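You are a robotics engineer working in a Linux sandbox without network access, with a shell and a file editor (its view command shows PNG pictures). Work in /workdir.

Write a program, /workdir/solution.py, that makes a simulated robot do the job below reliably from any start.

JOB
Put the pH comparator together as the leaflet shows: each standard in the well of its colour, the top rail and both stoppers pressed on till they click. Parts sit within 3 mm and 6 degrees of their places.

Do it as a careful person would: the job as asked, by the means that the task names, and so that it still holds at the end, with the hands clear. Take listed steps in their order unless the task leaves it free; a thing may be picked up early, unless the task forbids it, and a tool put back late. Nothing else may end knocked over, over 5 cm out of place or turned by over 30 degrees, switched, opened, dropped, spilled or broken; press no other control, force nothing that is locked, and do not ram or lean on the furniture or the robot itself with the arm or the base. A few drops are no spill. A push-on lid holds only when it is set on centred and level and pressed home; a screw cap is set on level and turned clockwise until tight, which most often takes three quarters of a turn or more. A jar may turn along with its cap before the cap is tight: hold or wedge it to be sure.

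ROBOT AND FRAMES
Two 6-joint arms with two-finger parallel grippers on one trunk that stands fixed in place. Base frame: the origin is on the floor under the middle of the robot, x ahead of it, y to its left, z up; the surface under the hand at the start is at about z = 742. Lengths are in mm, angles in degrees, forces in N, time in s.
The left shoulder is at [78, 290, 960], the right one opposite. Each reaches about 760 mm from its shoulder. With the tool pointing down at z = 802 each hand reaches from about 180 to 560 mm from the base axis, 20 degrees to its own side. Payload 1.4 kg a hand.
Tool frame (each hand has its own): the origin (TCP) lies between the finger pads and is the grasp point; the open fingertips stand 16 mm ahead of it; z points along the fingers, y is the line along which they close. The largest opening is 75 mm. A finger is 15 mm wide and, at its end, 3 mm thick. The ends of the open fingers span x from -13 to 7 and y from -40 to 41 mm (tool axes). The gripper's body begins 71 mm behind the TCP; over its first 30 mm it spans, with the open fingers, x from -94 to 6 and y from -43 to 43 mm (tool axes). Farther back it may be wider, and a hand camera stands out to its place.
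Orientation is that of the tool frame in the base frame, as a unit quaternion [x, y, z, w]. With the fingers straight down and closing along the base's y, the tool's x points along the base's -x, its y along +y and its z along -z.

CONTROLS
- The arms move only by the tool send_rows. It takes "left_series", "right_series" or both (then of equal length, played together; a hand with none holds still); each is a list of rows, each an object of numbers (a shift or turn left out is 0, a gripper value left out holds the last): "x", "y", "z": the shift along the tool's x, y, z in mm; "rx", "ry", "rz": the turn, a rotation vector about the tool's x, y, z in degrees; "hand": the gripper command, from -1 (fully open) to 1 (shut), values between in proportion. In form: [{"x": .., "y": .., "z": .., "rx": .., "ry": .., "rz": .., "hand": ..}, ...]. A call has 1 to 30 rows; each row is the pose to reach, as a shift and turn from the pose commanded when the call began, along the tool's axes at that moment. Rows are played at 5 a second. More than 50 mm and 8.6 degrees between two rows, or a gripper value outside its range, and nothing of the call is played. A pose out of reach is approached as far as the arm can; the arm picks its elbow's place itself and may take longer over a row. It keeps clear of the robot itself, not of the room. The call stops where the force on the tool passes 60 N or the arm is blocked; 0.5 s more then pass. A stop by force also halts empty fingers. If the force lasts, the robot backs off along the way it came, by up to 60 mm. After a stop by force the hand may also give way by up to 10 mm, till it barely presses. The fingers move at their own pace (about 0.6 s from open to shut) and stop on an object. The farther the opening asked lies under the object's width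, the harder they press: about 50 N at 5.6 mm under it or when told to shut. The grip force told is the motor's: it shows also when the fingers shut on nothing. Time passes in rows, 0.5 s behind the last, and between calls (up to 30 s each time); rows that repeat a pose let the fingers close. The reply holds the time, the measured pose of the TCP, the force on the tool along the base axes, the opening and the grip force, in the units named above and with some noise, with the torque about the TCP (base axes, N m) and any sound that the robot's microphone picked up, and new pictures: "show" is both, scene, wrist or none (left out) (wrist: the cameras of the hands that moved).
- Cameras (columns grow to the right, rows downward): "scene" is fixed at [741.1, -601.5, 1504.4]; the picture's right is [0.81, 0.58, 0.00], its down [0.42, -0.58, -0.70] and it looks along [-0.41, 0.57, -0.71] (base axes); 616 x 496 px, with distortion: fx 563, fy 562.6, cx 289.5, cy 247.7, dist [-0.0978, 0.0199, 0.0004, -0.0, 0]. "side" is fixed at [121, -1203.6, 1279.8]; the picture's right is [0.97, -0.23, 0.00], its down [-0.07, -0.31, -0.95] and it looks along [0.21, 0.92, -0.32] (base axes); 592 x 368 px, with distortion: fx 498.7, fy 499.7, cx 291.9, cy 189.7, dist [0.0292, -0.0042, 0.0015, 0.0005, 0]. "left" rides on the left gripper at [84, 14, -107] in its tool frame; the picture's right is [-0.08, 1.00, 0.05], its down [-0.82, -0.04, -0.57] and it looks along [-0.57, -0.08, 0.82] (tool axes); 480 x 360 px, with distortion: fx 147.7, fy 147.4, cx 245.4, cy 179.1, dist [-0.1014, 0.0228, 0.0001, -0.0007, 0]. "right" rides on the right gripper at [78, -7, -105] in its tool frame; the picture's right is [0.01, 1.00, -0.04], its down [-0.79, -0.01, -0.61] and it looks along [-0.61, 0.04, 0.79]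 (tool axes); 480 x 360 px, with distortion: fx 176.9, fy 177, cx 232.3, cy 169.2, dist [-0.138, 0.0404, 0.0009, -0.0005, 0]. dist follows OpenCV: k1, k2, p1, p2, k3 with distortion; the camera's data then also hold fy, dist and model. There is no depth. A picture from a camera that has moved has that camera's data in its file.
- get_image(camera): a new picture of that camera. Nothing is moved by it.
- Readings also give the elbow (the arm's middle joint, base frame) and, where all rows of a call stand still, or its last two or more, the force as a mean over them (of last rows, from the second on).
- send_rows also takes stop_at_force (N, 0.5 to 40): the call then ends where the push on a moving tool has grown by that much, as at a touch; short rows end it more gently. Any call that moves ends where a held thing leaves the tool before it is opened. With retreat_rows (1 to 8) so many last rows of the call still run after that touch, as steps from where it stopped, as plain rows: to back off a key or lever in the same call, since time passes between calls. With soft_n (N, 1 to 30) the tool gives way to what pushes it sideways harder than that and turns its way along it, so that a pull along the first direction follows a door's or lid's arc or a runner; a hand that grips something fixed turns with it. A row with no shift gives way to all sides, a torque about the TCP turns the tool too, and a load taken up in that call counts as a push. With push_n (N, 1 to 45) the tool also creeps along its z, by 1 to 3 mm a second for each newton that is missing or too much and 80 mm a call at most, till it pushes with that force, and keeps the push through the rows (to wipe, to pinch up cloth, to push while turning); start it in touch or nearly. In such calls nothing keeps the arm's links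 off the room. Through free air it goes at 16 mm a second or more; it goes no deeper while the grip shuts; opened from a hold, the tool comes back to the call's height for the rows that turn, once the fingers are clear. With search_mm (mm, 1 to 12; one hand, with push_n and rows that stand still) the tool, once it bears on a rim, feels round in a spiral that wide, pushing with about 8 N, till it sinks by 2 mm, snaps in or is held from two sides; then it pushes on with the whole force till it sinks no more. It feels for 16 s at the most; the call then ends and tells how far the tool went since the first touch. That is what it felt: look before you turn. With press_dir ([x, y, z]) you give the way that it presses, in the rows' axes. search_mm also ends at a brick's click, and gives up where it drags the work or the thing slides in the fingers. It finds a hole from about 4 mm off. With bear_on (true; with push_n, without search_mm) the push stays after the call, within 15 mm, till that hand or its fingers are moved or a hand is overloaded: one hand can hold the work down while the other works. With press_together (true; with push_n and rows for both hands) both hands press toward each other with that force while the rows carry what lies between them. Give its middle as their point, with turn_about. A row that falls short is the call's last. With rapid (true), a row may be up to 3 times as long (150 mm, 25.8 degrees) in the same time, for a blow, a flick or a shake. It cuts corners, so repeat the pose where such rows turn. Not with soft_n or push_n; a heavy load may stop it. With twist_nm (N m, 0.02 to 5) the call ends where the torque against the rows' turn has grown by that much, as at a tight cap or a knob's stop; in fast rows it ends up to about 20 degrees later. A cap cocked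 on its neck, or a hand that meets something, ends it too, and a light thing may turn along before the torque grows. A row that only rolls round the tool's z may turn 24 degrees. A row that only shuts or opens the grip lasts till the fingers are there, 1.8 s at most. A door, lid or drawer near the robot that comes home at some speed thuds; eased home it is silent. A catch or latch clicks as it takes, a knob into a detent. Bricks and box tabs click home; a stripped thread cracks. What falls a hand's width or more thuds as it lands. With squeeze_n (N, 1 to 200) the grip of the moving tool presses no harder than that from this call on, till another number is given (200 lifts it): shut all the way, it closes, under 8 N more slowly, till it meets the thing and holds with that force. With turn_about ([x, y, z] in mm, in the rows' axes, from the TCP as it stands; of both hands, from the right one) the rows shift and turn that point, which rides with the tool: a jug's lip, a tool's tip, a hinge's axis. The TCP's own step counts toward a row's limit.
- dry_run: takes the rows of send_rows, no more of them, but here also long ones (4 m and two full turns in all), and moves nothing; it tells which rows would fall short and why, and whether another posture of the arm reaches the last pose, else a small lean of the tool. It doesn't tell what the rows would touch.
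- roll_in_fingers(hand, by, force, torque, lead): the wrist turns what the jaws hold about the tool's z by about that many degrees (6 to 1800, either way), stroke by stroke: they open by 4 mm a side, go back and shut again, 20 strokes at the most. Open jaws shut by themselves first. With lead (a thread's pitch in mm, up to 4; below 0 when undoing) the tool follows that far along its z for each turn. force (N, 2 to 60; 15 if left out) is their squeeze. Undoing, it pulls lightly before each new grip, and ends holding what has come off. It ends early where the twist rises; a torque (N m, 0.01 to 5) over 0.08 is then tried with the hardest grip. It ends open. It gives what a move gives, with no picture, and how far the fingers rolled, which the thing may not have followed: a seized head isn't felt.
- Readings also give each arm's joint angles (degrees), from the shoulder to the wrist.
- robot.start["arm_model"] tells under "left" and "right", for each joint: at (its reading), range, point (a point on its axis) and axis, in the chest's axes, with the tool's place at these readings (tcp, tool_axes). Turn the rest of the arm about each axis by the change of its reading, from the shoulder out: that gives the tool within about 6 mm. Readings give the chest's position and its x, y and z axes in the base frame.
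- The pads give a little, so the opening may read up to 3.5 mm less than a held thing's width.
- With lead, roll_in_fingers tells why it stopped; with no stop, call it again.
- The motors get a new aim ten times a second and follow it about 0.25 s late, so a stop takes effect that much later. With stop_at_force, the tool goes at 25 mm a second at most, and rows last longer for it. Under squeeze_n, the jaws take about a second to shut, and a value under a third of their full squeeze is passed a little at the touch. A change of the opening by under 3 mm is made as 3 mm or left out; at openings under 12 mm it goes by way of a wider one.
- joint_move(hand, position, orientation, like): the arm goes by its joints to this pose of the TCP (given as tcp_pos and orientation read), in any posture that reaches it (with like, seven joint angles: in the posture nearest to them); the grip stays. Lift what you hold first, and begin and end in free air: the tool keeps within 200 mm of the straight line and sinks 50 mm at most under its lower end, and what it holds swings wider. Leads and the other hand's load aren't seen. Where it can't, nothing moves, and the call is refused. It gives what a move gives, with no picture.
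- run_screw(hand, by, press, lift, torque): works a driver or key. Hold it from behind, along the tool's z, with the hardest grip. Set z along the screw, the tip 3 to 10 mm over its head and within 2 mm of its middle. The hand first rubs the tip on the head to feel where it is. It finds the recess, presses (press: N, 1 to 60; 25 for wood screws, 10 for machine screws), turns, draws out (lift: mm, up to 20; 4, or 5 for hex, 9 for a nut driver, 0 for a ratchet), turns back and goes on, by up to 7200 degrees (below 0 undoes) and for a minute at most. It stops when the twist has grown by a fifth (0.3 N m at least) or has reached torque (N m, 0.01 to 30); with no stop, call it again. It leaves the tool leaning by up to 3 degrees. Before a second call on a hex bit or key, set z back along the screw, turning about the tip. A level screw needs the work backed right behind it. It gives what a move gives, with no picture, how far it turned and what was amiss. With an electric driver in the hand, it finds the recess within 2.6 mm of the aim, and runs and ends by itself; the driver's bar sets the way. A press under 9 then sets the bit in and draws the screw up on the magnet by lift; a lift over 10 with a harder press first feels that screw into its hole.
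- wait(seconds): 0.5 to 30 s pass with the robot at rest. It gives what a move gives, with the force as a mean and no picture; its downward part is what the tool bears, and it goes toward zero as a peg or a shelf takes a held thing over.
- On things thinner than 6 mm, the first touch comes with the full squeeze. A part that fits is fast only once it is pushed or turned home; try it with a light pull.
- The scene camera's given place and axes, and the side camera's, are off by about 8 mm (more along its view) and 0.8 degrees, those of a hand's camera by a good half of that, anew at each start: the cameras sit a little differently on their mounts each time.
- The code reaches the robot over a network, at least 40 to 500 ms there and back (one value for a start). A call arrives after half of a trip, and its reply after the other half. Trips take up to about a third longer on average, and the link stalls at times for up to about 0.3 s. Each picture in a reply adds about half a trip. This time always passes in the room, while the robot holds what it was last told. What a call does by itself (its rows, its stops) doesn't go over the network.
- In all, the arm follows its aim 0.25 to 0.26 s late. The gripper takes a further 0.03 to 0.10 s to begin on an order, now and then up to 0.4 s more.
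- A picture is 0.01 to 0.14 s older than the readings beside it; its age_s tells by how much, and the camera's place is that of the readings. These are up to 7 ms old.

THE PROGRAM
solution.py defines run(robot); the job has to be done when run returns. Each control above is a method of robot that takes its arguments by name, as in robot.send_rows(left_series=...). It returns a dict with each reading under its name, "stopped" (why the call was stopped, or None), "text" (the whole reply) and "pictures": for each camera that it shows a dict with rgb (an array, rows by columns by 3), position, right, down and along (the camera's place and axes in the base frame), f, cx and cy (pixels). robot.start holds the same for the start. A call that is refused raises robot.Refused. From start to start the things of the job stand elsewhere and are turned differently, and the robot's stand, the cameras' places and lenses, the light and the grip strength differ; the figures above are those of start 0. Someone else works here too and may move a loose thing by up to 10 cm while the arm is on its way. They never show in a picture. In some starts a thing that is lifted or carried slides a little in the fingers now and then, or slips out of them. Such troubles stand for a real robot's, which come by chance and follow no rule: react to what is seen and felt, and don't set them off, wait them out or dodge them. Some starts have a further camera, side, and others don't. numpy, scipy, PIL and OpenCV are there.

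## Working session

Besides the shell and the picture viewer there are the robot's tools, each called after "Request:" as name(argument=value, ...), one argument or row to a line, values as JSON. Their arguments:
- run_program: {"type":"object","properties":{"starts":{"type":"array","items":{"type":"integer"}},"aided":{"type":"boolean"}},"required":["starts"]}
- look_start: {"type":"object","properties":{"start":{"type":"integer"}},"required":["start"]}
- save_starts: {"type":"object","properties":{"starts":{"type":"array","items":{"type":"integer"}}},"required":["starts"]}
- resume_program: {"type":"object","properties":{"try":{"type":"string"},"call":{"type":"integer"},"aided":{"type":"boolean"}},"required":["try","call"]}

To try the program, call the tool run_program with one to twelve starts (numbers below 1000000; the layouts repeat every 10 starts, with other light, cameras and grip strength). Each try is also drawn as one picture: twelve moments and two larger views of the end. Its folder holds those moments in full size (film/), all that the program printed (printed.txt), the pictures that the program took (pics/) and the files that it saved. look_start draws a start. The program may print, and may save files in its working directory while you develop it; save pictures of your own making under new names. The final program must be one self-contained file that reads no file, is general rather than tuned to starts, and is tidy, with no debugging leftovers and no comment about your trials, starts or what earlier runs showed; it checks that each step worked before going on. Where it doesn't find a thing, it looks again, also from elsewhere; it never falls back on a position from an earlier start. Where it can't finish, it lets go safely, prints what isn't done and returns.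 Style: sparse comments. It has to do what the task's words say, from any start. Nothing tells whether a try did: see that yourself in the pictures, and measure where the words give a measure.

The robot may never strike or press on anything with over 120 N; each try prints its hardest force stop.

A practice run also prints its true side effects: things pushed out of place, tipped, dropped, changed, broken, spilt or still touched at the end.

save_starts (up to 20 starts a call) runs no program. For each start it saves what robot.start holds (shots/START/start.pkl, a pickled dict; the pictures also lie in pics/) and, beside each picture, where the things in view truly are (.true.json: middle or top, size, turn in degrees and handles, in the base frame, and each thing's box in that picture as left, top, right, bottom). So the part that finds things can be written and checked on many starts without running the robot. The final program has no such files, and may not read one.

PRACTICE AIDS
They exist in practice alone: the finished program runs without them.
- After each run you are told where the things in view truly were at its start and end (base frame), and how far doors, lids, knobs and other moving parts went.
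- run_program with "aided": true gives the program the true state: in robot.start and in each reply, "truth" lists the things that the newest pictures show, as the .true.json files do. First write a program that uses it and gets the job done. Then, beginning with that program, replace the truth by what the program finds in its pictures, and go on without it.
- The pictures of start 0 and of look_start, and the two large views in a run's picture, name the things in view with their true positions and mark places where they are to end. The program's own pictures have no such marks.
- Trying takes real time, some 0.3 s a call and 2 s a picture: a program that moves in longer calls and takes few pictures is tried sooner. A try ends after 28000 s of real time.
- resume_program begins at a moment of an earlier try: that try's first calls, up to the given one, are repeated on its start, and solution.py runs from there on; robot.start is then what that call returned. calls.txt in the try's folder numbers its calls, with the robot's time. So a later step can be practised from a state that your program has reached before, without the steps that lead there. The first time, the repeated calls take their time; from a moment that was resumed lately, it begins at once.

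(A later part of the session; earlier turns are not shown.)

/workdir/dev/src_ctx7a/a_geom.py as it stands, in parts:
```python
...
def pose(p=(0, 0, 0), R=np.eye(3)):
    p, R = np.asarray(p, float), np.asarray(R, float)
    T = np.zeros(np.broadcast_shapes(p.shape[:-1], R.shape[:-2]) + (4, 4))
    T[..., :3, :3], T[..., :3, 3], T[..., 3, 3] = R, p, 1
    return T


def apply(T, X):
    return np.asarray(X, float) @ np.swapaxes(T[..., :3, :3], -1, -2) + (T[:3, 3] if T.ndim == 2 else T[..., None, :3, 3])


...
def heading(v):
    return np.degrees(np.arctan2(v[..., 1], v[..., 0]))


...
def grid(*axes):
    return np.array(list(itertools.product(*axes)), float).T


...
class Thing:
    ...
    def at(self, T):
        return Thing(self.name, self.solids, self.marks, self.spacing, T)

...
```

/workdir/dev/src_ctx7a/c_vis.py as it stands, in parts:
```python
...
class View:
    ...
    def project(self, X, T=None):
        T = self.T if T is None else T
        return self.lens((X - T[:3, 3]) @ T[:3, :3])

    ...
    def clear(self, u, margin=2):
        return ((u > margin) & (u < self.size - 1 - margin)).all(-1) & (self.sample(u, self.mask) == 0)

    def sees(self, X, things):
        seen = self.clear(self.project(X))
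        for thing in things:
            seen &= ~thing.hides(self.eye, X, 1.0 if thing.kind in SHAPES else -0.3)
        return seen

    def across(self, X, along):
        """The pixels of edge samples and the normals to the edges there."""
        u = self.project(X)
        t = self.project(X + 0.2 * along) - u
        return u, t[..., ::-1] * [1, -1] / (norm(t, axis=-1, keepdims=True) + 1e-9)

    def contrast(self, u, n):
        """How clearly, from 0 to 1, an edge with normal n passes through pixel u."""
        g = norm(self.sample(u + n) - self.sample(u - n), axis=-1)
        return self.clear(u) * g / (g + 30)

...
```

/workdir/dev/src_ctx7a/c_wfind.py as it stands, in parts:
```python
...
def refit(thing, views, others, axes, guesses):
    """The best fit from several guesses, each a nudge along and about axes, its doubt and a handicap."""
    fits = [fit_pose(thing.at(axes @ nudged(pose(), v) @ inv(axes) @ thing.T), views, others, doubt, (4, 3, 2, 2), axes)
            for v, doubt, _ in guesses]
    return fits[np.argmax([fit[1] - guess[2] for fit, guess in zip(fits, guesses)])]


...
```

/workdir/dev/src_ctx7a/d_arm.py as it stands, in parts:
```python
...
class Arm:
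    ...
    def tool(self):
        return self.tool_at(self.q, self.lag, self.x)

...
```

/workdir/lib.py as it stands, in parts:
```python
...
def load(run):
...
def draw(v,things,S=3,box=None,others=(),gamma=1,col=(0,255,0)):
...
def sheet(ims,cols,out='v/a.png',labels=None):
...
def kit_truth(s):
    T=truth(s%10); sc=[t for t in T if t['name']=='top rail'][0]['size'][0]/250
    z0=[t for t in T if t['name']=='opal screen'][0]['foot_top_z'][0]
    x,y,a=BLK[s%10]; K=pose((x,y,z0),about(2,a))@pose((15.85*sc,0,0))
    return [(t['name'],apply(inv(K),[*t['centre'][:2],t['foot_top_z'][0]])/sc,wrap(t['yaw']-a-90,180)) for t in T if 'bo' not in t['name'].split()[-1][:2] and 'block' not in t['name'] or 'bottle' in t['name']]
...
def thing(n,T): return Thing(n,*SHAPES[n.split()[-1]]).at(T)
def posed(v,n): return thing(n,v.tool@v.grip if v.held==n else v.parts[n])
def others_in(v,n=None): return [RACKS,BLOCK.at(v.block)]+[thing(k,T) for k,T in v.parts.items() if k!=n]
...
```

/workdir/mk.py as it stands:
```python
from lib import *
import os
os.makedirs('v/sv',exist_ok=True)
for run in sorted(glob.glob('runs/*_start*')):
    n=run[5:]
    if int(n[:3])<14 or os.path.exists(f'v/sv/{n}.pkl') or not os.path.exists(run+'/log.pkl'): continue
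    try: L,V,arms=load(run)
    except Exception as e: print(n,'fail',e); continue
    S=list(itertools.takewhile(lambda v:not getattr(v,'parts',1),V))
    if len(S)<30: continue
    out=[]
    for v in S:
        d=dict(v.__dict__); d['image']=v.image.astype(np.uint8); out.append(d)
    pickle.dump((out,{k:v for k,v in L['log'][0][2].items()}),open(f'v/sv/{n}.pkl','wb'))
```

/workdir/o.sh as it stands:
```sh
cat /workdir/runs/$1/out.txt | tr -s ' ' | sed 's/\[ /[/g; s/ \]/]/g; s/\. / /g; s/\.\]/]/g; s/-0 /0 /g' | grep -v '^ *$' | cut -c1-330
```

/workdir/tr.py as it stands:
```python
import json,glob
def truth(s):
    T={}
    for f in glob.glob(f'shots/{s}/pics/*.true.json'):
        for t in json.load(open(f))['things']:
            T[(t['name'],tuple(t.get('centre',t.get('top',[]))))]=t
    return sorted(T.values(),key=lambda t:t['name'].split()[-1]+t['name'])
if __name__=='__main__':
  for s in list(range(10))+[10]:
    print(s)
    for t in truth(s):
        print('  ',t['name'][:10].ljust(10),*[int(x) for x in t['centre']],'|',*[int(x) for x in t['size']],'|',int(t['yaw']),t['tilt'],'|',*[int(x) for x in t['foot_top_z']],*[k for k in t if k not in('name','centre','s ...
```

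```bash
cd /workdir && for r in 032_start36 026_start9 019_start6 032_start37 032_start38; do echo == $r; sh o.sh $r | sed -n '/^top rail/,/^middle cell/p' | grep -v '^ \[' | cut -c1-230 | head -32; done
```

```text
== 032_start36
top rail right 0 10 0.9 check [0.5 0.1 0.5] 0.68 0.73 0.6 gap 18.3 off [0.4 0.2 -1]
<< 309 send_rows stopped in row 8 (right hand): the held thing left the tool; the commanded >>
top rail: right hand: the part slipped out
found [-153 15 13] 1 7
top rail left 9 10 0.8 check [-0.6 0 -0.4] 0.45 0.6 1.5 0.7 gap 18.5 off [0.6 0.6 -0.1]
 lean 0 1.6 
 in hand [0 1.3 -0.3 -0.4 0 0.2] 0.44 0.61 1.7 1.9 1.2 1.3 1.6 0.9 at [0.5 0 13.2 0.6 0 12.1] then [0.6 -0.9 6.2 1.2 -0.9 3.7] 9 [0.7 -0.6 1.9] then [0.7 -1.3 5.2 1.5 -1.3 0.4] 9 [0.3 -0.6 6.7] 
 released, block [0 0.1 -0]
 lifts [1.1 1.5] 0.47 0.63
0.7 [0.8 -1.4 9.1] [0.7 -0.5 77.3] False
<< 360 send_rows heard: snap >>
middle cell right 21 3 0.6 check [-0.3 0 -0] 0.5 0.62 0.7 gap 18.2 off [0.2 -0.6 -0.6]
== 026_start9
top rail right 21 13 1.8 check [0 0 0.4] 0.82 0.72 0.7 gap 19.2 off [0.7 0.1 -0.1]
 lean 6 << 346 send_rows stopped in row 9 (right hand): the held thing left the tool; the commanded >>
!! right hand: the part slipped out
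top rail: right hand: the part slipped out
 lifts [2.2 2.3] 0.24 0.54
2.2 2.7 2.2 1.6 2.2 3.2 1.2 [-1.6 0.1 2.2] [-2.7 -0.7 63.9] False
 lifts [2.3 2.7] 0.25 0.53
1.7 1.1 [-4.5 -0.7 2.4] [-6.4 67.5 60.9] False
 lifts [3.1 3.2] 0.23 0.55
1.3 2.2 1.5 3.0 2.0 0.1 [-2.9 0.8 0.2] [-5.6 -69.9 62.4] False
 lifts [1.1 1.5] 0.27 0.54
1.6 1.0 [-5 0.2 1.7] [-6.3 -1.1 62.4] False
 lifts [2.4 2.6] 0.25 0.56
0.9 [0.1 0.1 1.2] [-8.2 68.1 60.3] False
 lifts [2.8 3.1] 0.24 0.54
1.8 0.8 [-1.1 0.3 0.7] [-7.2 -70.7 61.5] False
 lifts [0.6 0.7] 0.28 0.53
2.1 0.9 [0.7 0.3 2.6] [-6.2 -1.8 62.6] False
 lifts [3.2 3.7] 0.19 0.54
top rail: it isn't in its place
found [-21 2 26] 90 -179
top rail: no hand can take it from there
found [-22 9 28] 90 -179
top rail: no hand can take it from there
found [-22 9 28] 90 -179
top rail: no hand can take it from there
found [-22 22 28] 90 -179
top rail: no hand can take it from there
found [-22 7 28] 90 -179
top rail: no hand can take it from there
found [-22 6 30] 90 -179
top rail right 10 99 relay 4.9 4.5 3.1 2.1 check [0 0 0.1] 0.37 0.61 1.3 1.4 1.2 gap 11.3 off [0.9 0.4 0.9]
== 019_start6
top rail left 8 9 0.5 check [-0.1 -0.1 0.1] 0.47 0.7 0.9 gap 18.7 off [0.6 -0.5 0.2 -0.1 0.2 0.1]
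 lean 0 << 414 send_rows stopped in row 5 (left hand): the held thing left the tool; the commanded pose is now the measured one ['stopped in row 5 (left hand): the held thing left the tool; the commanded pose is now the measured o
!! the top rail slipped out
top rail right 1 9 13.9 4.3 3.2 2.1 check [0.2 0 0.2] 0.69 0.68 2.0 0.8 gap 18.8 off [0.4 0.1 -1.2 0.2 -0.1 0.1]
 lean 0 19.7 6.4 5.4 6.6 5.3 5.4 7.5 3.8 3.9 
 in hand [0 0.4 -0.3 -0.1 0.3 0.2] 0.54 0.53 
 in hand [0 0.4 -0.1 -0.1 0.1 0.2] 0.67 0.6 3.6 3.0 3.9 3.2 3.9 2.9 3.1 3.5 2.7 at [0.5 -0.3 7.6 -0.3 -0.3 8.8] then [-1.9 3.1 9 -0.2 3.1 8.7] 9 [6.8 2.8 0.6] 
 in hand [-0.1 0.4 -0.3 -0.1 0.3 0.4] 0.63 0.63 4.7 4.1 4.5 4.3 3.8 4.3 4.1 4.4 4.8 at [-2.4 0.7 5.1 -2.2 0.7 7] then [-3.8 4.2 7.1 -2.2 4.2 8.1] 9 [3.5 1 -0.5] 
 in hand [0 0.5 0.2 0 -0.3 0.6] 0.59 0.69 3.9 5.6 2.6 3.3 3.0 4.7 1.7 2.9 2.3 at [-0.5 2 10.2 0.3 2 9.8] then [-2.3 7.8 12.7 0.7 7.8 10.2] 9 [6 3.1 1.6] 
 in hand [0 0.6 0.3 0.1 -0.2 0.6] 0.53 0.58 lean 0 19.9 9.0 5.1 4.5 4.7 7.6 2.5 
 in hand [0.1 0.3 0.5 0.1 -0.5 0.6] 0.66 0.58 
 in hand [0 0.1 0.1 0 -0.1 0.6] 0.75 0.5 3.5 3.6 3.1 2.6 2.7 3.8 3.3 3.7 3.6 at [-2.8 0.5 6.7 -3.3 0.5 7.4] then [-4.7 3.9 8.5 -3 3.9 8.9] 9 [3.9 2.8 -1.5] 
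 in hand [0 0.5 0.2 0 -0.2 0.5] 0.64 0.48 1.7 1.4 1.9 2.0 2.1 1.4 2.8 2.4 2.0 at [-1.2 -1.3 9.3 -0.4 -1.3 9.8] then [-3.2 2.4 8.1 -0.7 2.4 8.3] 9 [3.8 1.6 8.2] 
 in hand [-0.1 -1.6 -0.6 0 0.8 0.6] 0.52 0.47 4.2 3.3 5.5 5.2 4.8 3.5 2.9 6.1 5.1 at [-1.8 0.7 4.9 -0.9 0.8 8.3] then [-3.3 4.5 6.1 -0.3 4.5 7.5] 9 [6.2 2 -0.3] 
 in hand [0 0.4 0.2 0 -0.2 0.5] 0.5 0.66 6.4 1.4 1.1 1.7 1.1 at [-0.9 0.6 11.3 -0.7 0.6 11.6] then [-3.5 3.7 13.7 -0.9 3.7 13.2] 9 [4.9 1.5 0.5] 
 in hand [0 0.6 0.4 0.1 -0.3 0.5] 0.46 0.63 0.7 at [1.5 1.6 11.7 1.8 1.6 11.7] then [-0.4 4.6 13.6 1.8 4.6 13] 9 [5.9 1.4 3.3] 
 in hand [0 0.6 0.2 0 -0.1 0.3] 0.45 0.63 1.5 1.0 0.6 at [-2.7 1.6 12.2 -1.8 1.6 11.5] then [-4.7 4.6 11.8 -2.3 4.6 10.7] 9 [1.2 0 9] 
 in hand [0 0.5 0.3 0 -0.4 0.6] 0.66 0.67 2.1 1.1 2.0 2.1 2.7 1.5 2.1 1.8 2.5 at [-1.4 -3.5 10 -2.1 -3.5 10.5] then [-3.3 0 9.9 -2.4 0 10.3] 9 [3.5 1.3 9.3] lean 6 19.5 6.5 4.5 3.9 2.8 2.4 
 in hand [0.1 0.2 0.6 0.1 -0.6 0.6] 0.47 0.69 
 in hand [0 0.3 0.6 0.1 -0.4 0.6] 0.54 0.65 1.3 1.7 0.6 at [0.5 0.3 11.5 0.3 0.3 12.8] then [-1.6 4.5 9.4 -1 4.5 9.2] 9 [0.9 -1.1 3] 
 in hand [-0.3 -0.5 -2.6 0 2.2 0.5] 0.69 0.66 SLID 3.6 3.2 5.9 2.7 3.4 1.1 at [-0.3 0.8 13.2 -0.1 0.8 13] then [-0.4 3.8 12.3 0 3.8 10.7] 9 [-1.1 -2.5 2.5] 
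 in hand [0 0.4 -0.1 0 -0.1 0] 0.5 0.6 2.2 2.3 2.4 2.2 2.1 2.7 2.4 2.2 2.4 at [0.3 0 8.5 0.3 0 9.9] then [-1.7 4 8.7 -0.6 4 9.5] 9 [-1 -1.6 0.9] 
 in hand [-0.5 0.2 -1.6 0 3.2 0.5] 0.67 0.61 SLID 1.6 0.7 at [-0.6 0.7 12.2 -1 0.7 10.7] then [-1.6 4 11.5 -2.1 4 8.7] 9 [4.3 0.6 6.1] 
 in hand [-0.1 -0.3 -0.4 -0.1 0.5 -0.1] 0.63 0.62 2.0 4.8 1.6 1.3 3.0 1.8 1.3 at [-0.7 -1.1 10.1 -0.1 -1.1 11.1] then [-2.7 2.5 8.9 -1.7 2.5 9.8] 9 [0.1 -0.6 2.9] 
 in hand [-0.4 0 -0.9 0 2 0.2] 0.69 0.57 SLID 3.0 3.6 2.9 4.4 3.2 2.5 1.7 1.3 at [-0.9 2 12.2 -0.1 2 13.2] then [-1.8 4.2 8.5 -1.4 4.2 10] 9 [-0.4 -1.9 1.9] 
 in hand [-0.6 -0.6 -2 -0.1 2.1 0] 0.68 0.66 SLID 1.6 2.4 2.5 1.2 0.6 at [-0.4 -0.3 11.5 -0.2 -0.3 12.7] then [-1.3 2.4 9.5 -1.2 2.4 11.1] 9 [1.4 -0.6 3.4] 
 in hand [-0.4 -0.8 -3.1 -0.2 -0.9 -0.3] 0.73 0.71 SLID 5.8 6.3 5.9 6.6 6.6 6.7 7.0 6.0 6.3 at [5.2 2.6 21 4.4 2.6 19.8] then [3.4 5.5 21.1 4.2 5.5 19.3] 9 [-0.5 0.8 15.5] 
 in hand [-0.1 0.2 -0.2 0 0.2 -0] 0.45 0.69 6.4 7.2 at [-0.3 4.2 22.2 0.3 4.3 20.1] then [-2.3 7.6 21.9 -0.2 7.6 19.6] 9 [0.1 0.6 16.5] 
 in hand [0 0.3 0 0 0 -0] 0.57 0.72 << 662 send_rows None ['heard: snap'] >>
1.1 2.0 1.5 1.4 1.9 1.6 1.5 1.6 1.6 at [-1.6 -2.9 12.1 -1.2 -2.9 12.3] then [-3.5 0.4 12.3 -1.5 0.4 12.4] 9 [4.1 1.6 13.9] 
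 in hand [0 1.1 0.1 0 0.2 0.6] 0.72 0.64 1.8 2.5 1.4 2.6 3.2 3.8 2.8 2.4 2.2 at [-1.7 4 11 -2.1 4 10.9] then [-3.2 7.1 10.7 -2.9 7.1 10.2] 9 [2.7 0.6 8.6] lean 27 8.2 5.6 7.7 6.3 6.6 8.0 8.5 9.3 8.6 
 in hand [-0.3 -0.2 -2.7 0 -0.1 -0.1] 0.55 0 Traceback (most recent call last):
== 032_start37
top rail right 1 8 0.9 check [0.2 0.1 0.2] 0.72 0.62 0.4 gap 18.4 off [0.3 -0.6 -0.2]
 lean 0 4.2 1.2 
 in hand [0 -0.8 -0.2 0.6 0.3 0.1] 0.47 0.69 1.8 1.2 0.9 at [0.6 -0.4 11.5 -0.2 -0.4 11.6] then [0.1 -0.5 7.8 -0.5 -0.5 7.6] 9 [1.8 1.3 3.8] 
 in hand [0 -1 -0.2 0.8 0.2 0] 0.5 0.68 1.0 1.5 1.4 0.7 at [0.4 0.9 12.5 0.1 0.9 13.1] then [0.6 1.1 3.1 0.4 1.1 3.6] 9 [1.1 0.3 0.5] then [1.6 2.9 0.6 1.3 2.9 -1] 9 [-1 0.1 1] 
 released, block [0.1 0.3 -0]
 lifts [0.2 5.6] 0.34 0.7
 lifts [0 -0] 0.6 0.7
 lifts [-0.1 -0.1] 0.62 0.7
 lifts [-0.4 -0.4] 0.54 0.7
top rail: it isn't in its place
found [3 47 67] 0 -182
top rail right 10 14 1.1 check [0.2 0 0.5] 0.43 0.65 1.2 gap 18.2 off [0.6 -0.7 0.2]
 lean 0 4.7 2.5 2.2 
 in hand [0.1 -0.2 -0.3 0.5 0.3 0.1] 0.78 0.68 0.7 at [0.4 0 12.2 0.3 0 13] then [2.5 0.3 8.6 1.8 0.3 9] 9 [2.6 -1.3 5.9] 
 in hand [0 0.4 -0.2 0.5 0.3 -0.1] 0.49 0.65 1.9 0.6 at [0.5 0.6 11.7 0.2 0.6 11.9] then [1.4 0.6 9 1 0.6 8.9] 9 [1.8 -1.1 6.2] 
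 in hand [0.1 -1.2 -0.4 0.9 0.3 0.2] 0.48 0.69 0.5 at [-0.7 0.2 11.9 -1.1 0.2 12.8] then [-0.2 -0.2 8.3 -0.4 -0.2 9.1] 9 [1 -0.9 5.4] 
 in hand [0.1 -0.6 -0.5 0.7 0.5 -0] 0.47 0.67 1.1 1.3 1.3 1.3 2.0 1.9 1.5 0.9 at [1.8 0.3 12.1 0.6 0.3 12.9] then [2.5 0 8.5 1.2 0 8.9] 9 [-1.3 -0.5 4.2] 
 in hand [-0.1 -0.1 0.4 -0.2 -0.4 -0.2] 0.42 0.65 1.8 1.0 0.7 at [-0.6 -0.7 12.2 -0.6 -0.7 12.3] then [-0.3 -1 9.3 -0.5 -1 9.1] 9 [1.3 0.5 4.3] 
 in hand [0.1 0 -0.4 0.4 0.3 0.4] 0.73 0.67 3.1 2.6 3.5 1.8 0.9 at [0 2.7 12.5 -0.8 2.7 12.7] then [1.5 2.4 8.9 0.7 2.4 8.7] 9 [1.1 0.1 4.2] 
 in hand [0 -0.1 0 0 0.1 0.4] 0.61 0.69 1.3 1.4 0.4 at [-2 0.3 11.5 -1.8 0.3 11.6] then [-0.1 0.1 9.1 -0.1 0.1 9] 9 [0.9 1 3.6] 
 in hand [0.1 -1 -0.4 0.7 0.4 0.4] 0.47 0.64 1.4 2.5 1.2 1.0 at [1.9 -0.2 11.7 2 -0.2 12.2] then [3.9 -0.3 8.6 3.6 -0.3 8.6] 9 [2.2 -0.2 3.8] 
 in hand [0.1 0.2 -0.4 0.4 0.4 0.4] 0.63 0.7 0.7 at [0.5 -1.9 11.5 0.5 -1.9 12] then [2.8 -1.8 8.5 2.7 -1.8 8.4] 9 [0.6 0.3 4.9] 
 in hand [-0.1 0.1 0.4 0.1 -0.4 0.2] 0.4 0.67 1.0 2.1 1.9 0.9 at [-0.6 -0.3 11.4 -0.4 -0.3 11.3] then [0.4 -0.8 9.5 0.6 -0.8 9.1] 9 [2 0.3 4.5] 
 in hand [0 0.2 -0.1 0.2 0.1 0.3] 0.47 0.65 1.3 1.5 0.8 at [0 3.3 12.6 -0.7 3.4 11.8] then [0.1 2.9 9.3 -0.9 2.9 8.3] 9 [0.6 0.3 5.1] !! it won't go in
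 lean 0 2.7 1.7 
 in hand [0.1 -0.2 -0.6 0.4 0.6 0.6] 0.69 0.62 1.0 at [-0.7 -1 2.4 -0.5 -1 2] then [-0.3 -1.5 1.2 0 -1.5 0.5] 0 [-2.1 0.1 5] 
 released, block [0.1 0.3 -0.1]
found [-133 -28 13] 0 0
top rail right 0 8 0.7 check [0 0 -0] 0.77 0.72 1.2 gap 18.2 off [0.8 -0.8 -0.6]
 lean 0 2.8 1.4 
 in hand [0 0 -0.4 0.5 0.3 -0.1] 0.64 0.67 1.7 0.8 at [0.1 0.6 12.8 0.7 0.6 12.8] then [-0.3 0.7 4.2 0.6 0.7 4.2] 9 [-0.6 0.5 0.9] then [-0.4 1 4.8 -0.3 1 1.3] 9 [3.4 0.9 4] 
 released, block [0.4 0.3 -0]
== 032_start38
top rail right 0 9 1.5 check [0.5 0 0.1] 0.69 0.67 2.5 0.7 gap 17.6 off [-0.5 0.5 -0.3]
 lean 0 2.9 2.5 1.1 
 in hand [-0.4 -1.3 -0.3 0.2 0.2 0.9] 0.46 0.67 2.1 2.2 0.7 at [0.6 0.1 12 -0.1 0.1 11.7] then [1.4 0.5 9 0.7 0.5 9.1] 9 [1.4 0.4 3.9] 
 in hand [-0.3 -0.9 -0.2 0 0.1 0.7] 0.57 0.75 1.9 1.8 1.6 1.3 0.2 at [-0.2 -1.2 12.3 -0.4 -1.2 12.1] then [1 -0.6 8.7 0.9 -0.6 9.4] 9 [1.7 3 4.3] 
 in hand [-0.3 -0.2 -0.1 0 0.1 0.4] 0.5 0.74 1.4 1.3 1.2 1.0 at [1.1 -1 10.9 0.7 -1 10.8] then [1 0.2 7.4 1 0.2 7.9] 9 [1.5 4.4 5.5] 
 in hand [-0.1 -1.2 -0.3 0.1 0.1 0.3] 0.45 0.72 1.0 0.7 at [-0.5 0.3 12.3 -0.9 0.3 12.9] then [1.7 0.5 3.1 1.8 0.5 4.6] 9 [-0.4 0.4 0.7] then [1.5 0.5 1.1 1.6 0.5 2.8] 9 [2.8 2.4 5.9] 
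 released, block [-0.2 -0.4 -0.1]
 lifts [1.3 1.3] 0.38 0.69
 lifts [-0.1 -0.1] 0.51 0.69
 lifts [-0.2 -0.2] 0.48 0.69
 lifts [-0.3 -0.3] 0.51 0.69
top rail: it isn't in its place
found [0 0 68] 0 0
top rail right 8 14 1.0 check [0 -0.2 0] 0.59 0.69 1.7 0.9 gap 17.6 off [0.4 0 -1]
 lean 3 3.4 1.7 
 in hand [-0.1 -1.2 -0.8 0.4 0.3 -0.4] 0.38 0.74 1.3 0.9 0.4 at [0.3 -0.4 12.2 0.1 -0.4 12.5] then [2.4 -0.3 5 2.2 -0.3 6.8] 9 [0.4 0.7 1.4] 
 in hand [0 -0.6 -0.2 0.4 0 0.5] 0.3 0.75 1.5 2.3 1.1 1.1 1.2 1.1 at [-0.4 -2 12.6 -0.3 -2 13.3] then [0.7 -1.8 8.1 3.9 -1.8 9.4] 9 [1 4.2 3.8] 
 in hand [0 0.2 0.1 -0.3 -0.1 0.3] 0.48 0.75 2.3 1.3 1.7 0.8 at [0.6 0.4 12.4 1.1 0.4 12.7] then [-0.2 0.1 4.4 1.1 0.1 5.7] 9 [2.5 1.3 4.5] 
 released, block [-0.5 -0.6 -0.2]
 lifts [1.4 1.2] 0.56 0.71
2.8 0.8 [0.1 0 6.5] [-0.6 -1.1 77.4] False
<< 521 send_rows heard: snap >>
middle cell right 15 3 1.2 check [0.1 -0.3 -0] 0.57 0.62 1.4 1.4 gap 17.5 off [0.8 -0.9 0.1]
```

```bash
cd /workdir && cat src/x_res.py src/x_exp.py; cat > t.py <<'EOF'
from lib import *
def clutter(part,views,others):
    X=apply(part.T,grid((-4,4),np.arange(-119,120,1.5),(part.height,)).T); out=[]
    for v in views:
        u,n=v.across(X,part.T[:3,0])
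        out+=list(v.contrast(u,n)[v.sees(X,others)])
    return np.mean(out),np.mean(np.array(out)>0.4)
for run in sorted(glob.glob('runs/02[67]_*')+glob.glob('runs/03[12]_*')):
    L,V,arms=load(run)
    ks=[k for k in range(1,len(V)-1) if V[k-1].held=='top rail' and not V[k].held and 'top rail' in V[k].parts and norm(V[k].parts['top rail'][:2,3])<9]
    for k in ks:
        v=V[k+1]; seat=v.block@pose((0,0,57.5)); part=thing('top rail',seat); oth=others_in(v,'top rail')
        levels=np.linspace(0,8.9,4); doubt=(0.2,2,1,0.5,0,0)
        guesses = [((0, 0, (a + b) / 2, np.degrees((b - a) / 2 / part.length), 0, 0), doubt, 0.03 * bool(a or b)) for a, b in itertools.product(levels, levels)]
        T,s=refit(part,V[k:k+2],oth,seat,guesses)
        print(run[5:],k,apply(inv(seat)@T,part.feet)[:,2].round(1),round(s,2),np.round(clutter(part.at(T),V[k:k+2],oth),3),[np.round(clutter(part.at(T@pose((0,y,0))),V[k:k+2],oth),3) for y in (-47,47)])
EOF
python3 t.py
```

```text
_init, _fit = Job.__init__, Job.fit
def init(self, robot):
    _init(self, robot)
    self.seated = self.parts[:SEATED]
    for p in self.seated: p.T = p.seat.T
Job.__init__ = init
Job.fit = lambda self, part: None if part in self.seated else _fit(self, part)
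SEATED = 4

def main(robot):
    job = Job(robot); DEV['job'] = job
    job.prepare()
    for part in job.parts[8], job.parts[0]:
        spot = part.seat; home = part.T
        c, tg, arm, T, gap = route(job.arms, part, part.seat, job.others(part))
        print('\n', part.name, c, tg is spot)
        job.pick(arm, part, T, gap)
        entry = job.line_up(arm, spot)
        for k in range(10):
            view = job.in_hand(arm); a = Attempt(arm, spot, entry, view)
            if part.kind == 'rail' and not a.leaning:
                T = a.tool(pose(3 * UP)); a.poise(T, 0.8); ok = a.lower(spot.depth - 4.5, spot.depth - 2.5)
            else: ok = a.enter(*AIMS[0])
            print('OK' if ok else 'NO', end='')
            if arm.snapped: break
            arm.move(a.tool(pose(14 * UP)), pace=4)
        if not arm.snapped: job.put(arm, spot if part.kind == 'screen' else Spot(RACKS, home, 0, turns(part)))
        else: arm.held = None; arm.fingers(30); arm.rise(); arm.snapped = False
    job.secure(part)
026_start1 87 [0.8 0.9] 0.51 [0.07 0.  ] [array([0.08, 0.01]), array([0.1 , 0.07])]
026_start5 74 [0.8 1.2] 0.63 [0.1 0. ] [array([0.11, 0.01]), array([0.11, 0.03])]
026_start6 76 [1.2 0.9] 0.63 [0.09 0.  ] [array([0.1 , 0.02]), array([0.11, 0.03])]
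026_start8 98 [1.5 1.4] 0.6 [0.1 0. ] [array([0.1, 0. ]), array([0.13, 0.03])]
026_start9 155 [1.2 1.6] 0.56 [0.06 0.  ] [array([0.08, 0.03]), array([0.07, 0.01])]
027_start20 77 [1.7 1.7] 0.53 [0.1 0. ] [array([0.1, 0. ]), array([0.12, 0.03])]
027_start21 76 [1.1 1.1] 0.48 [0.05 0.  ] [array([0.08, 0.02]), array([0.09, 0.03])]
027_start22 99 [0.6 0.5] 0.61 [0.11 0.  ] [array([0.11, 0.01]), array([0.12, 0.03])]
027_start23 86 [1.1 1.1] 0.56 [0.09 0.  ] [array([0.12, 0.05]), array([0.11, 0.07])]
027_start24 90 [1.6 1.4] 0.65 [0.07 0.  ] [array([0.09, 0.03]), array([0.07, 0.01])]
027_start27 94 [0.3 0.2] 0.6 [0.24 0.2 ] [array([0.23, 0.18]), array([0.26, 0.23])]
031_start23 94 [1.1 1.1] 0.59 [0.09 0.  ] [array([0.12, 0.04]), array([0.09, 0.02])]
031_start25 77 [0.4 0.7] 0.57 [0.07 0.  ] [array([0.1 , 0.04]), array([0.08, 0.02])]
031_start29 93 [1.4 1.1] 0.59 [0.08 0.  ] [array([0.09, 0.01]), array([0.09, 0.03])]
031_start31 81 [1.  0.9] 0.49 [0.09 0.  ] [array([0.11, 0.02]), array([0.12, 0.04])]
031_start32 86 [0.9 1. ] 0.67 [0.13 0.  ] [array([0.14, 0.01]), array([0.14, 0.02])]
032_start33 83 [0.8 1.1] 0.58 [0.09 0.  ] [array([0.17, 0.11]), array([0.12, 0.06])]
032_start34 117 [2. 2.] 0.29 [0.23 0.2 ] [array([0.22, 0.2 ]), array([0.21, 0.18])]
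032_start36 81 [1.1 1.5] 0.47 [0.07 0.  ] [array([0.08, 0.01]), array([0.06, 0.  ])]
032_start37 78 [0.2 5.6] 0.34 [0.17 0.14] [array([0.18, 0.16]), array([0.15, 0.11])]
032_start37 108 [1.1 1.4] 0.58 [0.08 0.  ] [array([0.09, 0.01]), array([0.08, 0.02])]
032_start38 82 [1.3 1.3] 0.38 [0.09 0.  ] [array([0.09, 0.  ]), array([0.11, 0.03])]
032_start38 115 [1.4 1.2] 0.56 [0.09 0.  ] [array([0.09, 0.  ]), array([0.12, 0.03])]
032_start40 76 [1.6 1.6] 0.47 [0.06 0.  ] [array([0.06, 0.  ]), array([0.09, 0.03])]
```

```bash
cd /workdir && cat > t.py <<'EOF'
from lib import *
ims=[];lab=[]
for run,ks in (('runs/032_start37',(77,78,79,80,85,87)),('runs/027_start27',(94,95)),('runs/032_start38',(82,))):
    L,V,arms=load(run)
    for k in ks:
        v=V[k]; ims.append(draw(v,[],S=1.3,box=(80,20,400,260),gamma=0.6)); lab.append(f'{run[5:]} {k}')
sheet(ims,3,labels=lab)
EOF
python3 t.py; sh o.sh 027_start27 | sed -n '/^top rail/,/^middle cell/p' | cut -c1-200
```

```text
top rail right 1 8 0.6 check [0 -0.2 0] 0.7 0.68 0.9 gap 18.1 off [-0.9 0.1 -0.3]
 lean 0 3.2 0.8 
 in hand [0 -0.4 -0.1 0 0 -0.3] 0.56 0.67 2.4 2.0 0.9 at [-0.7 0.5 11.9 -0.8 0.5 12.2] then [0.1 -0.2 3.1 0.1 -0.2 3.3] 9 [1.1 0.8 0.1] << 333 send_rows heard: snap >>
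then [0.5 -0.2 0.7 0.4 -0.2 0.9] 9 [1.5 2.6 5] 
 released, block [0.3 0.8 0]
middle cell right 15 3 0.7 check [-0.4 0.4 -0] 0.52 0.66 0.5 gap 17.6 off [0.7 -0.2 0.3]
```

View /workdir/v/a.png

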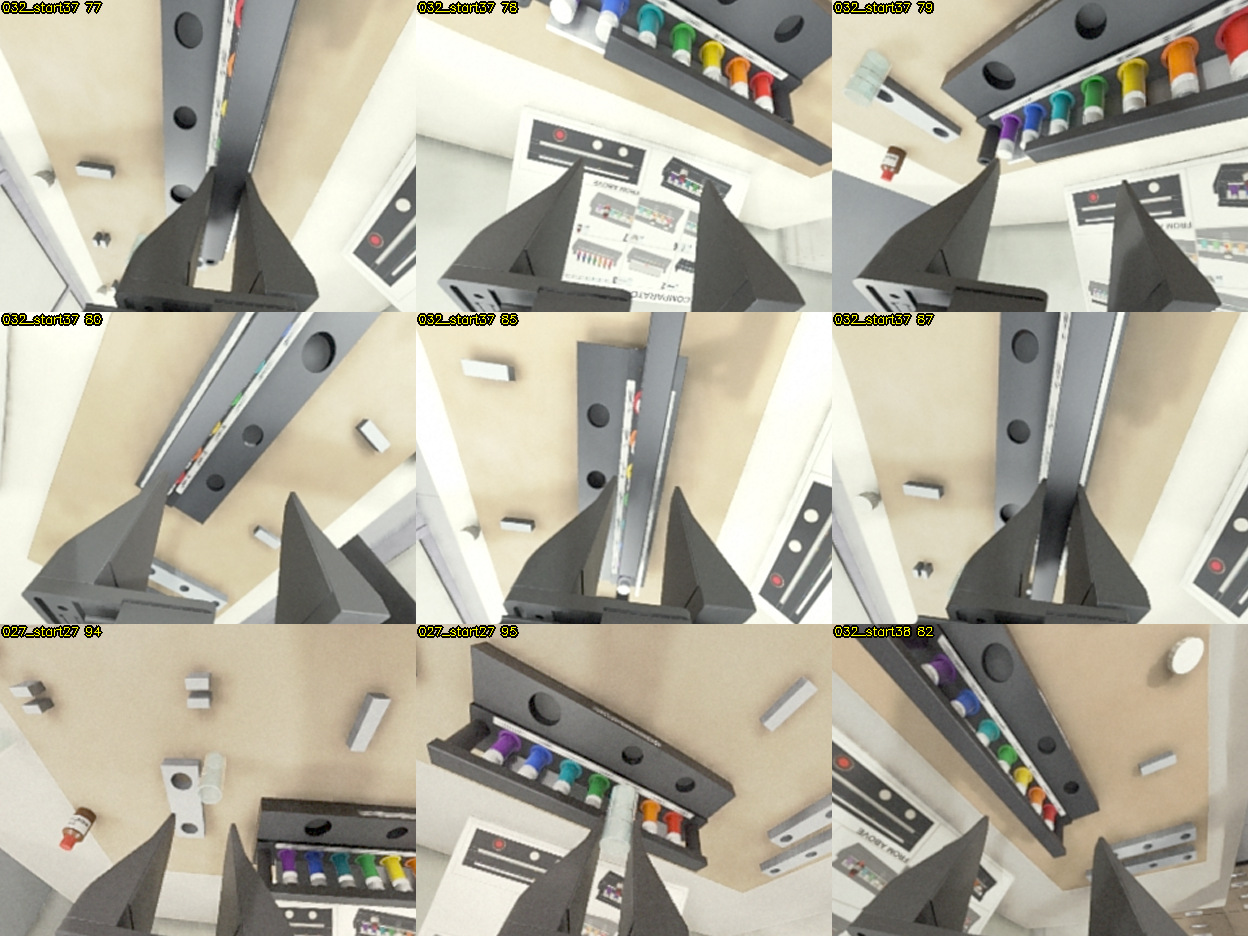

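```bash
cd /workdir && python3 mk.py; rm -f v/sv/022_start4.pkl; cat > t.py <<'EOF'
from lib import *
for run in sorted(glob.glob('runs/02[67]_*')+glob.glob('runs/03[12]_*')):
    L=pickle.load(open(run+'/log.pkl','rb')); s=int(run.split('start')[1])
    d=[d for d in L['views'] if d['parts']][0]
    o=[]
    for nm in ('top rail','opal screen'):
        p=[t for t in kit_truth(s) if t[0]==nm][0][1]
        o.append((d['parts'][nm][:3,3]-p).round())
    print(run[5:],*o,end=' | ')
L,V,arms=load('runs/032_start37')
k=[k for k,v in enumerate(V) if v.held=='top rail'][0]-1
P=thing('top rail',V[k].parts['top rail'])
near=sorted([v for v in V[:37] if v.clear(v.project(P.middle))],key=lambda v:norm(v.eye-P.middle))[:5]
sheet([draw(v,[P],S=0.9,gamma=0.8) for v in [V[k]]+near],3)
EOF
python3 t.py
```

```text
021_start4 fail 'right'
026_start1 [-1. -1. -0.] [-0. -2.  0.] | 026_start5 [-0. -0.  0.] [-1. -1.  1.] | 026_start6 [-1.  1. -1.] [-1.  3. -0.] | 026_start8 [-0. -1.  1.] [ 1. -1.  0.] | 026_start9 [-1. -0. -0.] [-0. -1.  1.] | 027_start20 [0. 0. 0.] [ 1. -1.  0.] | 027_start21 [-1. -0.  1.] [ 0. -2.  1.] | 027_start22 [-1.  1. -1.] [-1.  0.  0.] | 027_start23 [ 0. -0.  4.] [ 1. -1.  0.] | 027_start24 [-1.  0.  3.] [ 0.  0. -0.] | 027_start27 [0. 1. 3.] [1. 0. 0.] | 031_start23 [ 0. -0.  4.] [ 1. -1.  0.] | 031_start25 [-0.  0. -1.] [-1. -0.  0.] | 031_start27 [0. 1. 3.] [ 1. -0. -0.] | 031_start29 [-1.  0. -1.] [-0. -1. -0.] | 031_start31 [-1. -1.  1.] [ 0. -2.  1.] | 031_start32 [-1.  1. -1.] [-1.  0.  0.] | 032_start33 [ 1. -1.  4.] [ 1. -1.  0.] | 032_start34 [-1.  1.  3.] [-0. -0.  0.] | 032_start36 [-2.  1. -0.] [-1.  0.  0.] | 032_start37 [-0.  1.  2.] [ 1. -0.  0.] | 032_start38 [-0. -1.  1.] [ 1. -1.  0.] | 032_start40 [ 0.  0. -1.] [ 1. -1. -0.] | 
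```

View /workdir/v/a.png

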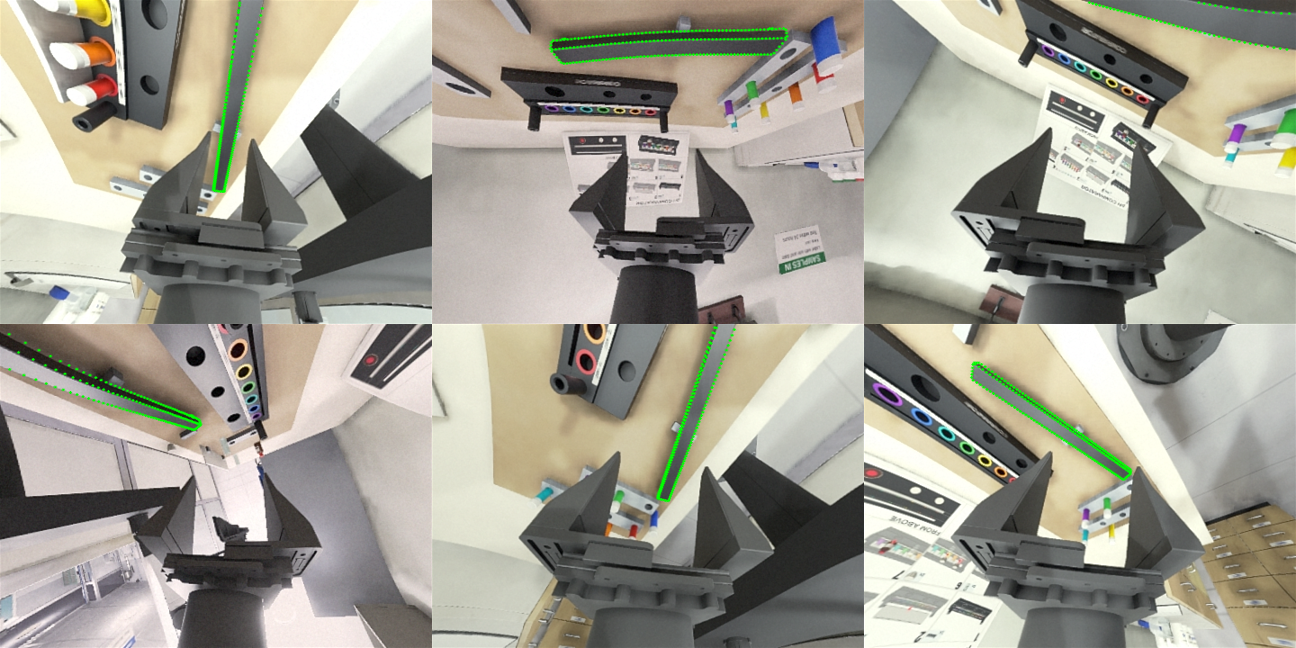

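```bash
cd /workdir && cat > t.py <<'EOF'
from lib import *
L,V,arms=load('runs/032_start37')
ims=[];lab=[]
for k in (75,76,77,85,86,87,106,107):
    v=V[k]; P=posed(v,'top rail'); print(k,v.i,v.held,P.T[:3,3].round(),v.tool[:3,3].round())
    ims.append(draw(v,[P],S=3,box=(185,110,290,270),gamma=0.6)); lab.append(k)
sheet(ims,4,labels=lab)
for m in L['moves']:
    if V[77].i<m['i']<V[78].i: print(m['i'],m['tool'][:3,3].round(1),m['force'],L['log'][m['i']][2]['right_finger_gap'])
EOF
python3 t.py
```

```text
75 315 top rail [ 0. -1. 80.] [  0.  14. 105.]
76 317 top rail [ 0. -1. 82.] [  0.  14. 106.]
77 323 top rail [ 0. -3. 82.] [  0.  12. 107.]
85 352 None [ 3. 47. 57.] [  5.  46. 118.]
86 362 top rail [-1. -1. 79.] [ -0.  -4. 104.]
87 364 top rail [-0.  0. 80.] [ -0.  -2. 105.]
106 473 top rail [-0. -1. 79.] [  0.  -2. 103.]
107 475 top rail [-2. -0. 78.] [ -1.  -1. 102.]
324 [ 0.7 16.1 95.2] [0.4 0.8 0.3] 18.2
325 [ 1.9 15.3 93.7] [1.2 0.7 1.3] 18.2
326 [ 2.3 15.9 93.5] [0.3 0.7 1.6] 18.2
327 [ 1.3 16.2 95. ] [-0.4  0.6  0.9] 18.2
328 [ 1.5 16.3 85.5] [1.1 0.3 0.5] 18.2
329 [ 2.4 17.9 82.1] [-1.   0.1  1. ] 18.2
331 [  4.4  21.2 116.8] [-0.6 -0.5 -1.3] 25.3
333 [ -2.6 -17.4 174.9] [4.5 0.9 0.9] 75.0
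```

View /workdir/v/a.png

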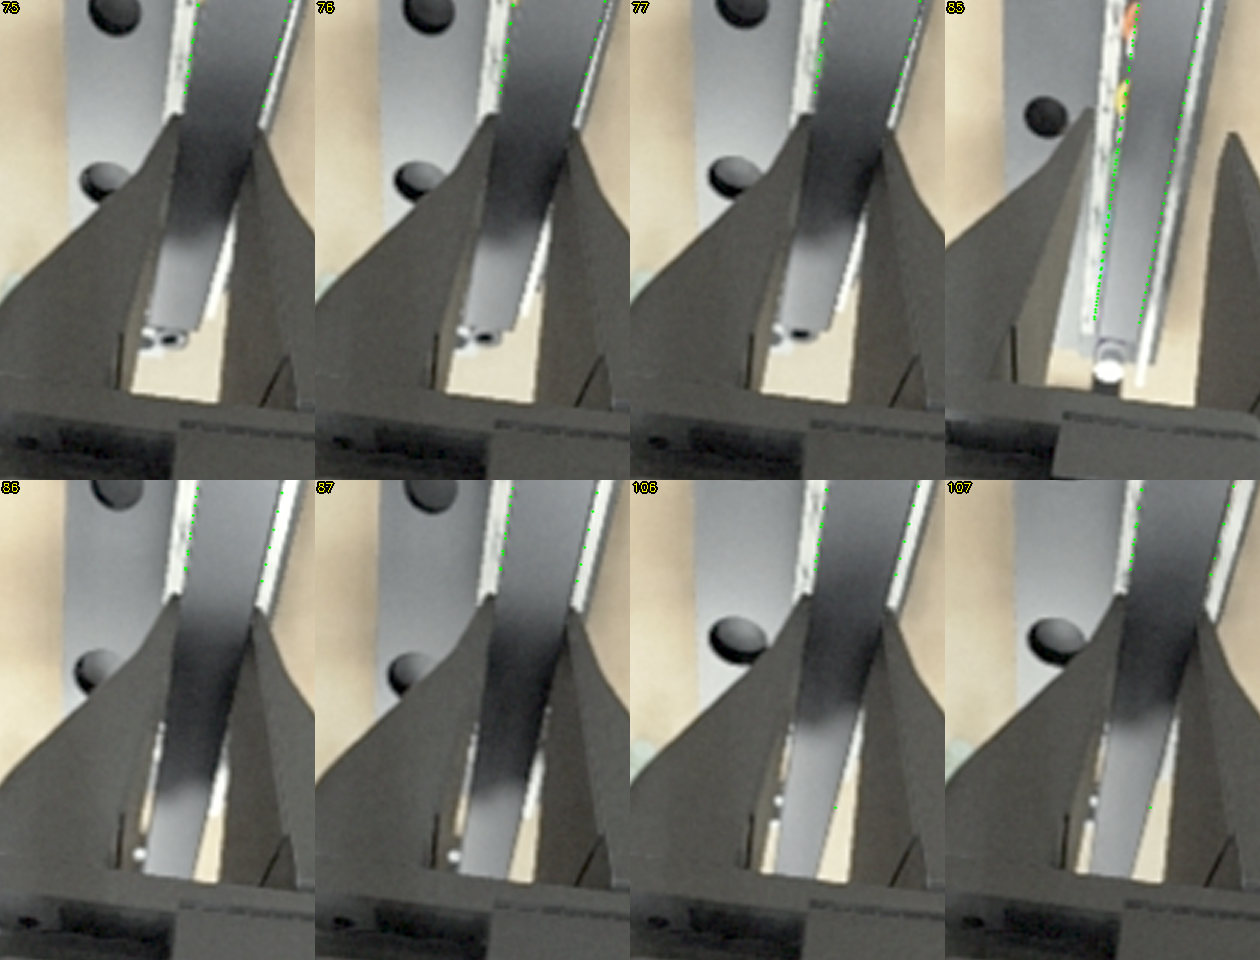

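```bash
cd /workdir && cat > t.py <<'EOF'
from lib import *
L,V,arms=load('runs/032_start37')
ims=[];lab=[]
v=V[74]; P=posed(v,'top rail'); print(P.T[:3,3].round(),v.tool[:3,3].round())
ims=[draw(v,[],S=4,box=(185,130,290,240),gamma=0.8),draw(v,[P],S=4,box=(185,130,290,240),gamma=0.8),draw(V[75],[posed(V[75],'top rail')],S=1.2,box=(60,0,410,360),gamma=0.8)]
sheet(ims,3)
for m in L['moves']:
    if V[73].i<m['i']<V[75].i: print(m['i'],m['tool'][:3,3].round(1),round(heading(m['tool'][:3,0])),m['force'],L['log'][m['i']][2]['right_finger_gap'],L['log'][m['i']][2]['right_torque'])
EOF
python3 t.py
```

```text
[-137.   84.    2.] [-134.   68.   89.]
303 [-134.5   69.9   87.4] -76 [ 0.8 -0.2  0.6] 35.2 [-0.06, 0.05, -0.06]
304 [-132.7   68.8   89.6] -76 [-0.9 -0.4  2. ] 35.2 [-0.03, 0.02, -0.05]
306 [-133.9   71.4   47.8] -76 [0.4 1.  0.8] 35.2 [-0.09, 0.03, -0.03]
307 [-132.9   70.2   27.4] -76 [-0.4 -0.2  1.4] 35.2 [-0.01, 0.04, -0.05]
309 [-134.9   70.7   54.2] -76 [ 0.3  0.4 -3.5] 18.4 [0.04, -0.04, -0.03]
310 [-137.1   71.4  120.7] -76 [-0.2  0.  -2.4] 18.4 [0.04, -0.06, -0.01]
312 [-1.1  9.8 99.4] 90 [1.4 0.2 0.9] 18.2 [-0.05, 0.06, 0.05]
313 [ -1.3  12.2 101.6] 90 [ 0.4 -0.2  1.3] 18.2 [-0.11, 0.05, -0.07]
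314 [  0.1  14.  105.1] 90 [-0.3  0.2  0.4] 18.2 [-0.12, 0.04, -0.02]
```

View /workdir/v/a.png

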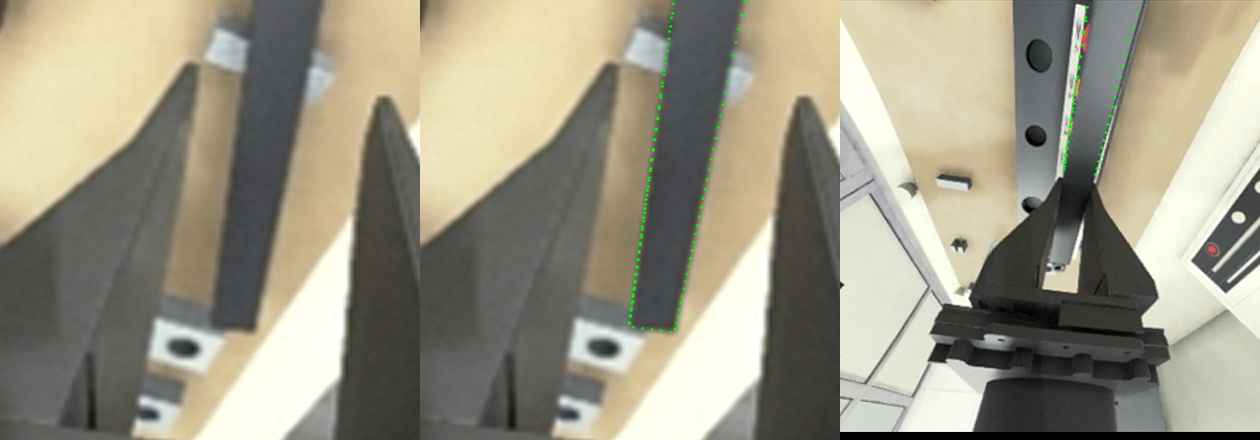

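```bash
cd /workdir && cat > t.py <<'EOF'
from lib import *
def crossed(part,views,others):
    X=apply(part.T,grid((-5,0,5),np.arange(-118,119,1.0),(part.height,)).T); tot=0; n=0
    for v in views:
        seen=v.sees(X,others).reshape(3,-1)
        c=(v.contrast(*v.across(X,part.T[:3,0])).reshape(3,-1)*seen).min(0)
        tot=tot+cv2.dilate(c,np.ones(5)).ravel(); n=n+seen.all(0)
    return (tot/np.maximum(n,1)).max()
for run in sorted(glob.glob('runs/02[67]_*')+glob.glob('runs/03[12]_*')):
    L,V,arms=load(run)
    ks=[k for k in range(1,len(V)-1) if V[k-1].held=='top rail' and not V[k].held and 'top rail' in V[k].parts and norm(V[k].parts['top rail'][:2,3])<9]
    for k in ks:
        v=V[k+1]; seat=v.block@pose((0,0,57.5)); part=thing('top rail',seat); oth=others_in(v,'top rail')
        levels=np.linspace(0,8.9,4); doubt=(0.2,2,1,0.5,0,0)
        guesses = [((0, 0, (a + b) / 2, np.degrees((b - a) / 2 / part.length), 0, 0), doubt, 0.03 * bool(a or b)) for a, b in itertools.product(levels, levels)]
        T,s=refit(part,V[k:k+2],oth,seat,guesses)
        print(run[5:],k,round(s,2),np.round([crossed(part.at(T@pose((0,y,0))),V[k:k+2],oth) for y in (0,-47,-14,14,47)],2))
EOF
python3 t.py
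```

```text
026_start1 87 0.51 [0.14 0.76 0.76 0.75 0.75]
026_start5 74 0.63 [0.19 0.85 0.85 0.84 0.84]
026_start6 76 0.63 [0.22 0.84 0.84 0.84 0.84]
026_start8 98 0.6 [0.15 0.15 0.15 0.83 0.83]
026_start9 155 0.56 [0.11 0.85 0.85 1.01 1.01]
027_start20 77 0.53 [0.25 0.25 0.25 0.85 0.85]
027_start21 76 0.48 [0.07 0.83 0.83 0.8  0.8 ]
027_start22 99 0.61 [0.31 0.83 0.83 0.82 0.82]
027_start23 86 0.56 [0.15 0.86 0.86 0.89 0.89]
027_start24 90 0.65 [0.13 0.86 0.86 0.85 0.85]
027_start27 94 0.6 [0.39 0.84 0.84 0.83 0.83]
031_start23 94 0.59 [0.2  0.89 0.89 0.89 0.89]
031_start25 77 0.57 [0.11 1.55 1.55 0.83 0.83]
031_start29 93 0.59 [0.24 0.87 0.87 0.84 0.84]
031_start31 81 0.49 [0.12 0.86 0.86 0.83 0.83]
031_start32 86 0.67 [0.2  0.85 0.85 1.05 1.05]
032_start33 83 0.58 [0.17 0.81 0.81 0.85 0.85]
032_start34 117 0.29 [0.42 0.3  0.42 0.42 0.42]
032_start36 81 0.47 [0.27 0.8  0.8  0.15 0.09]
032_start37 78 0.34 [0.83 0.83 0.83 0.83 0.83]
032_start37 108 0.58 [0.26 0.86 0.86 0.83 0.83]
032_start38 82 0.38 [0.14 0.85 0.85 0.79 0.79]
032_start38 115 0.56 [0.14 0.84 0.84 0.8  0.8 ]
032_start40 76 0.47 [0.1  0.83 0.83 0.85 0.85]
```

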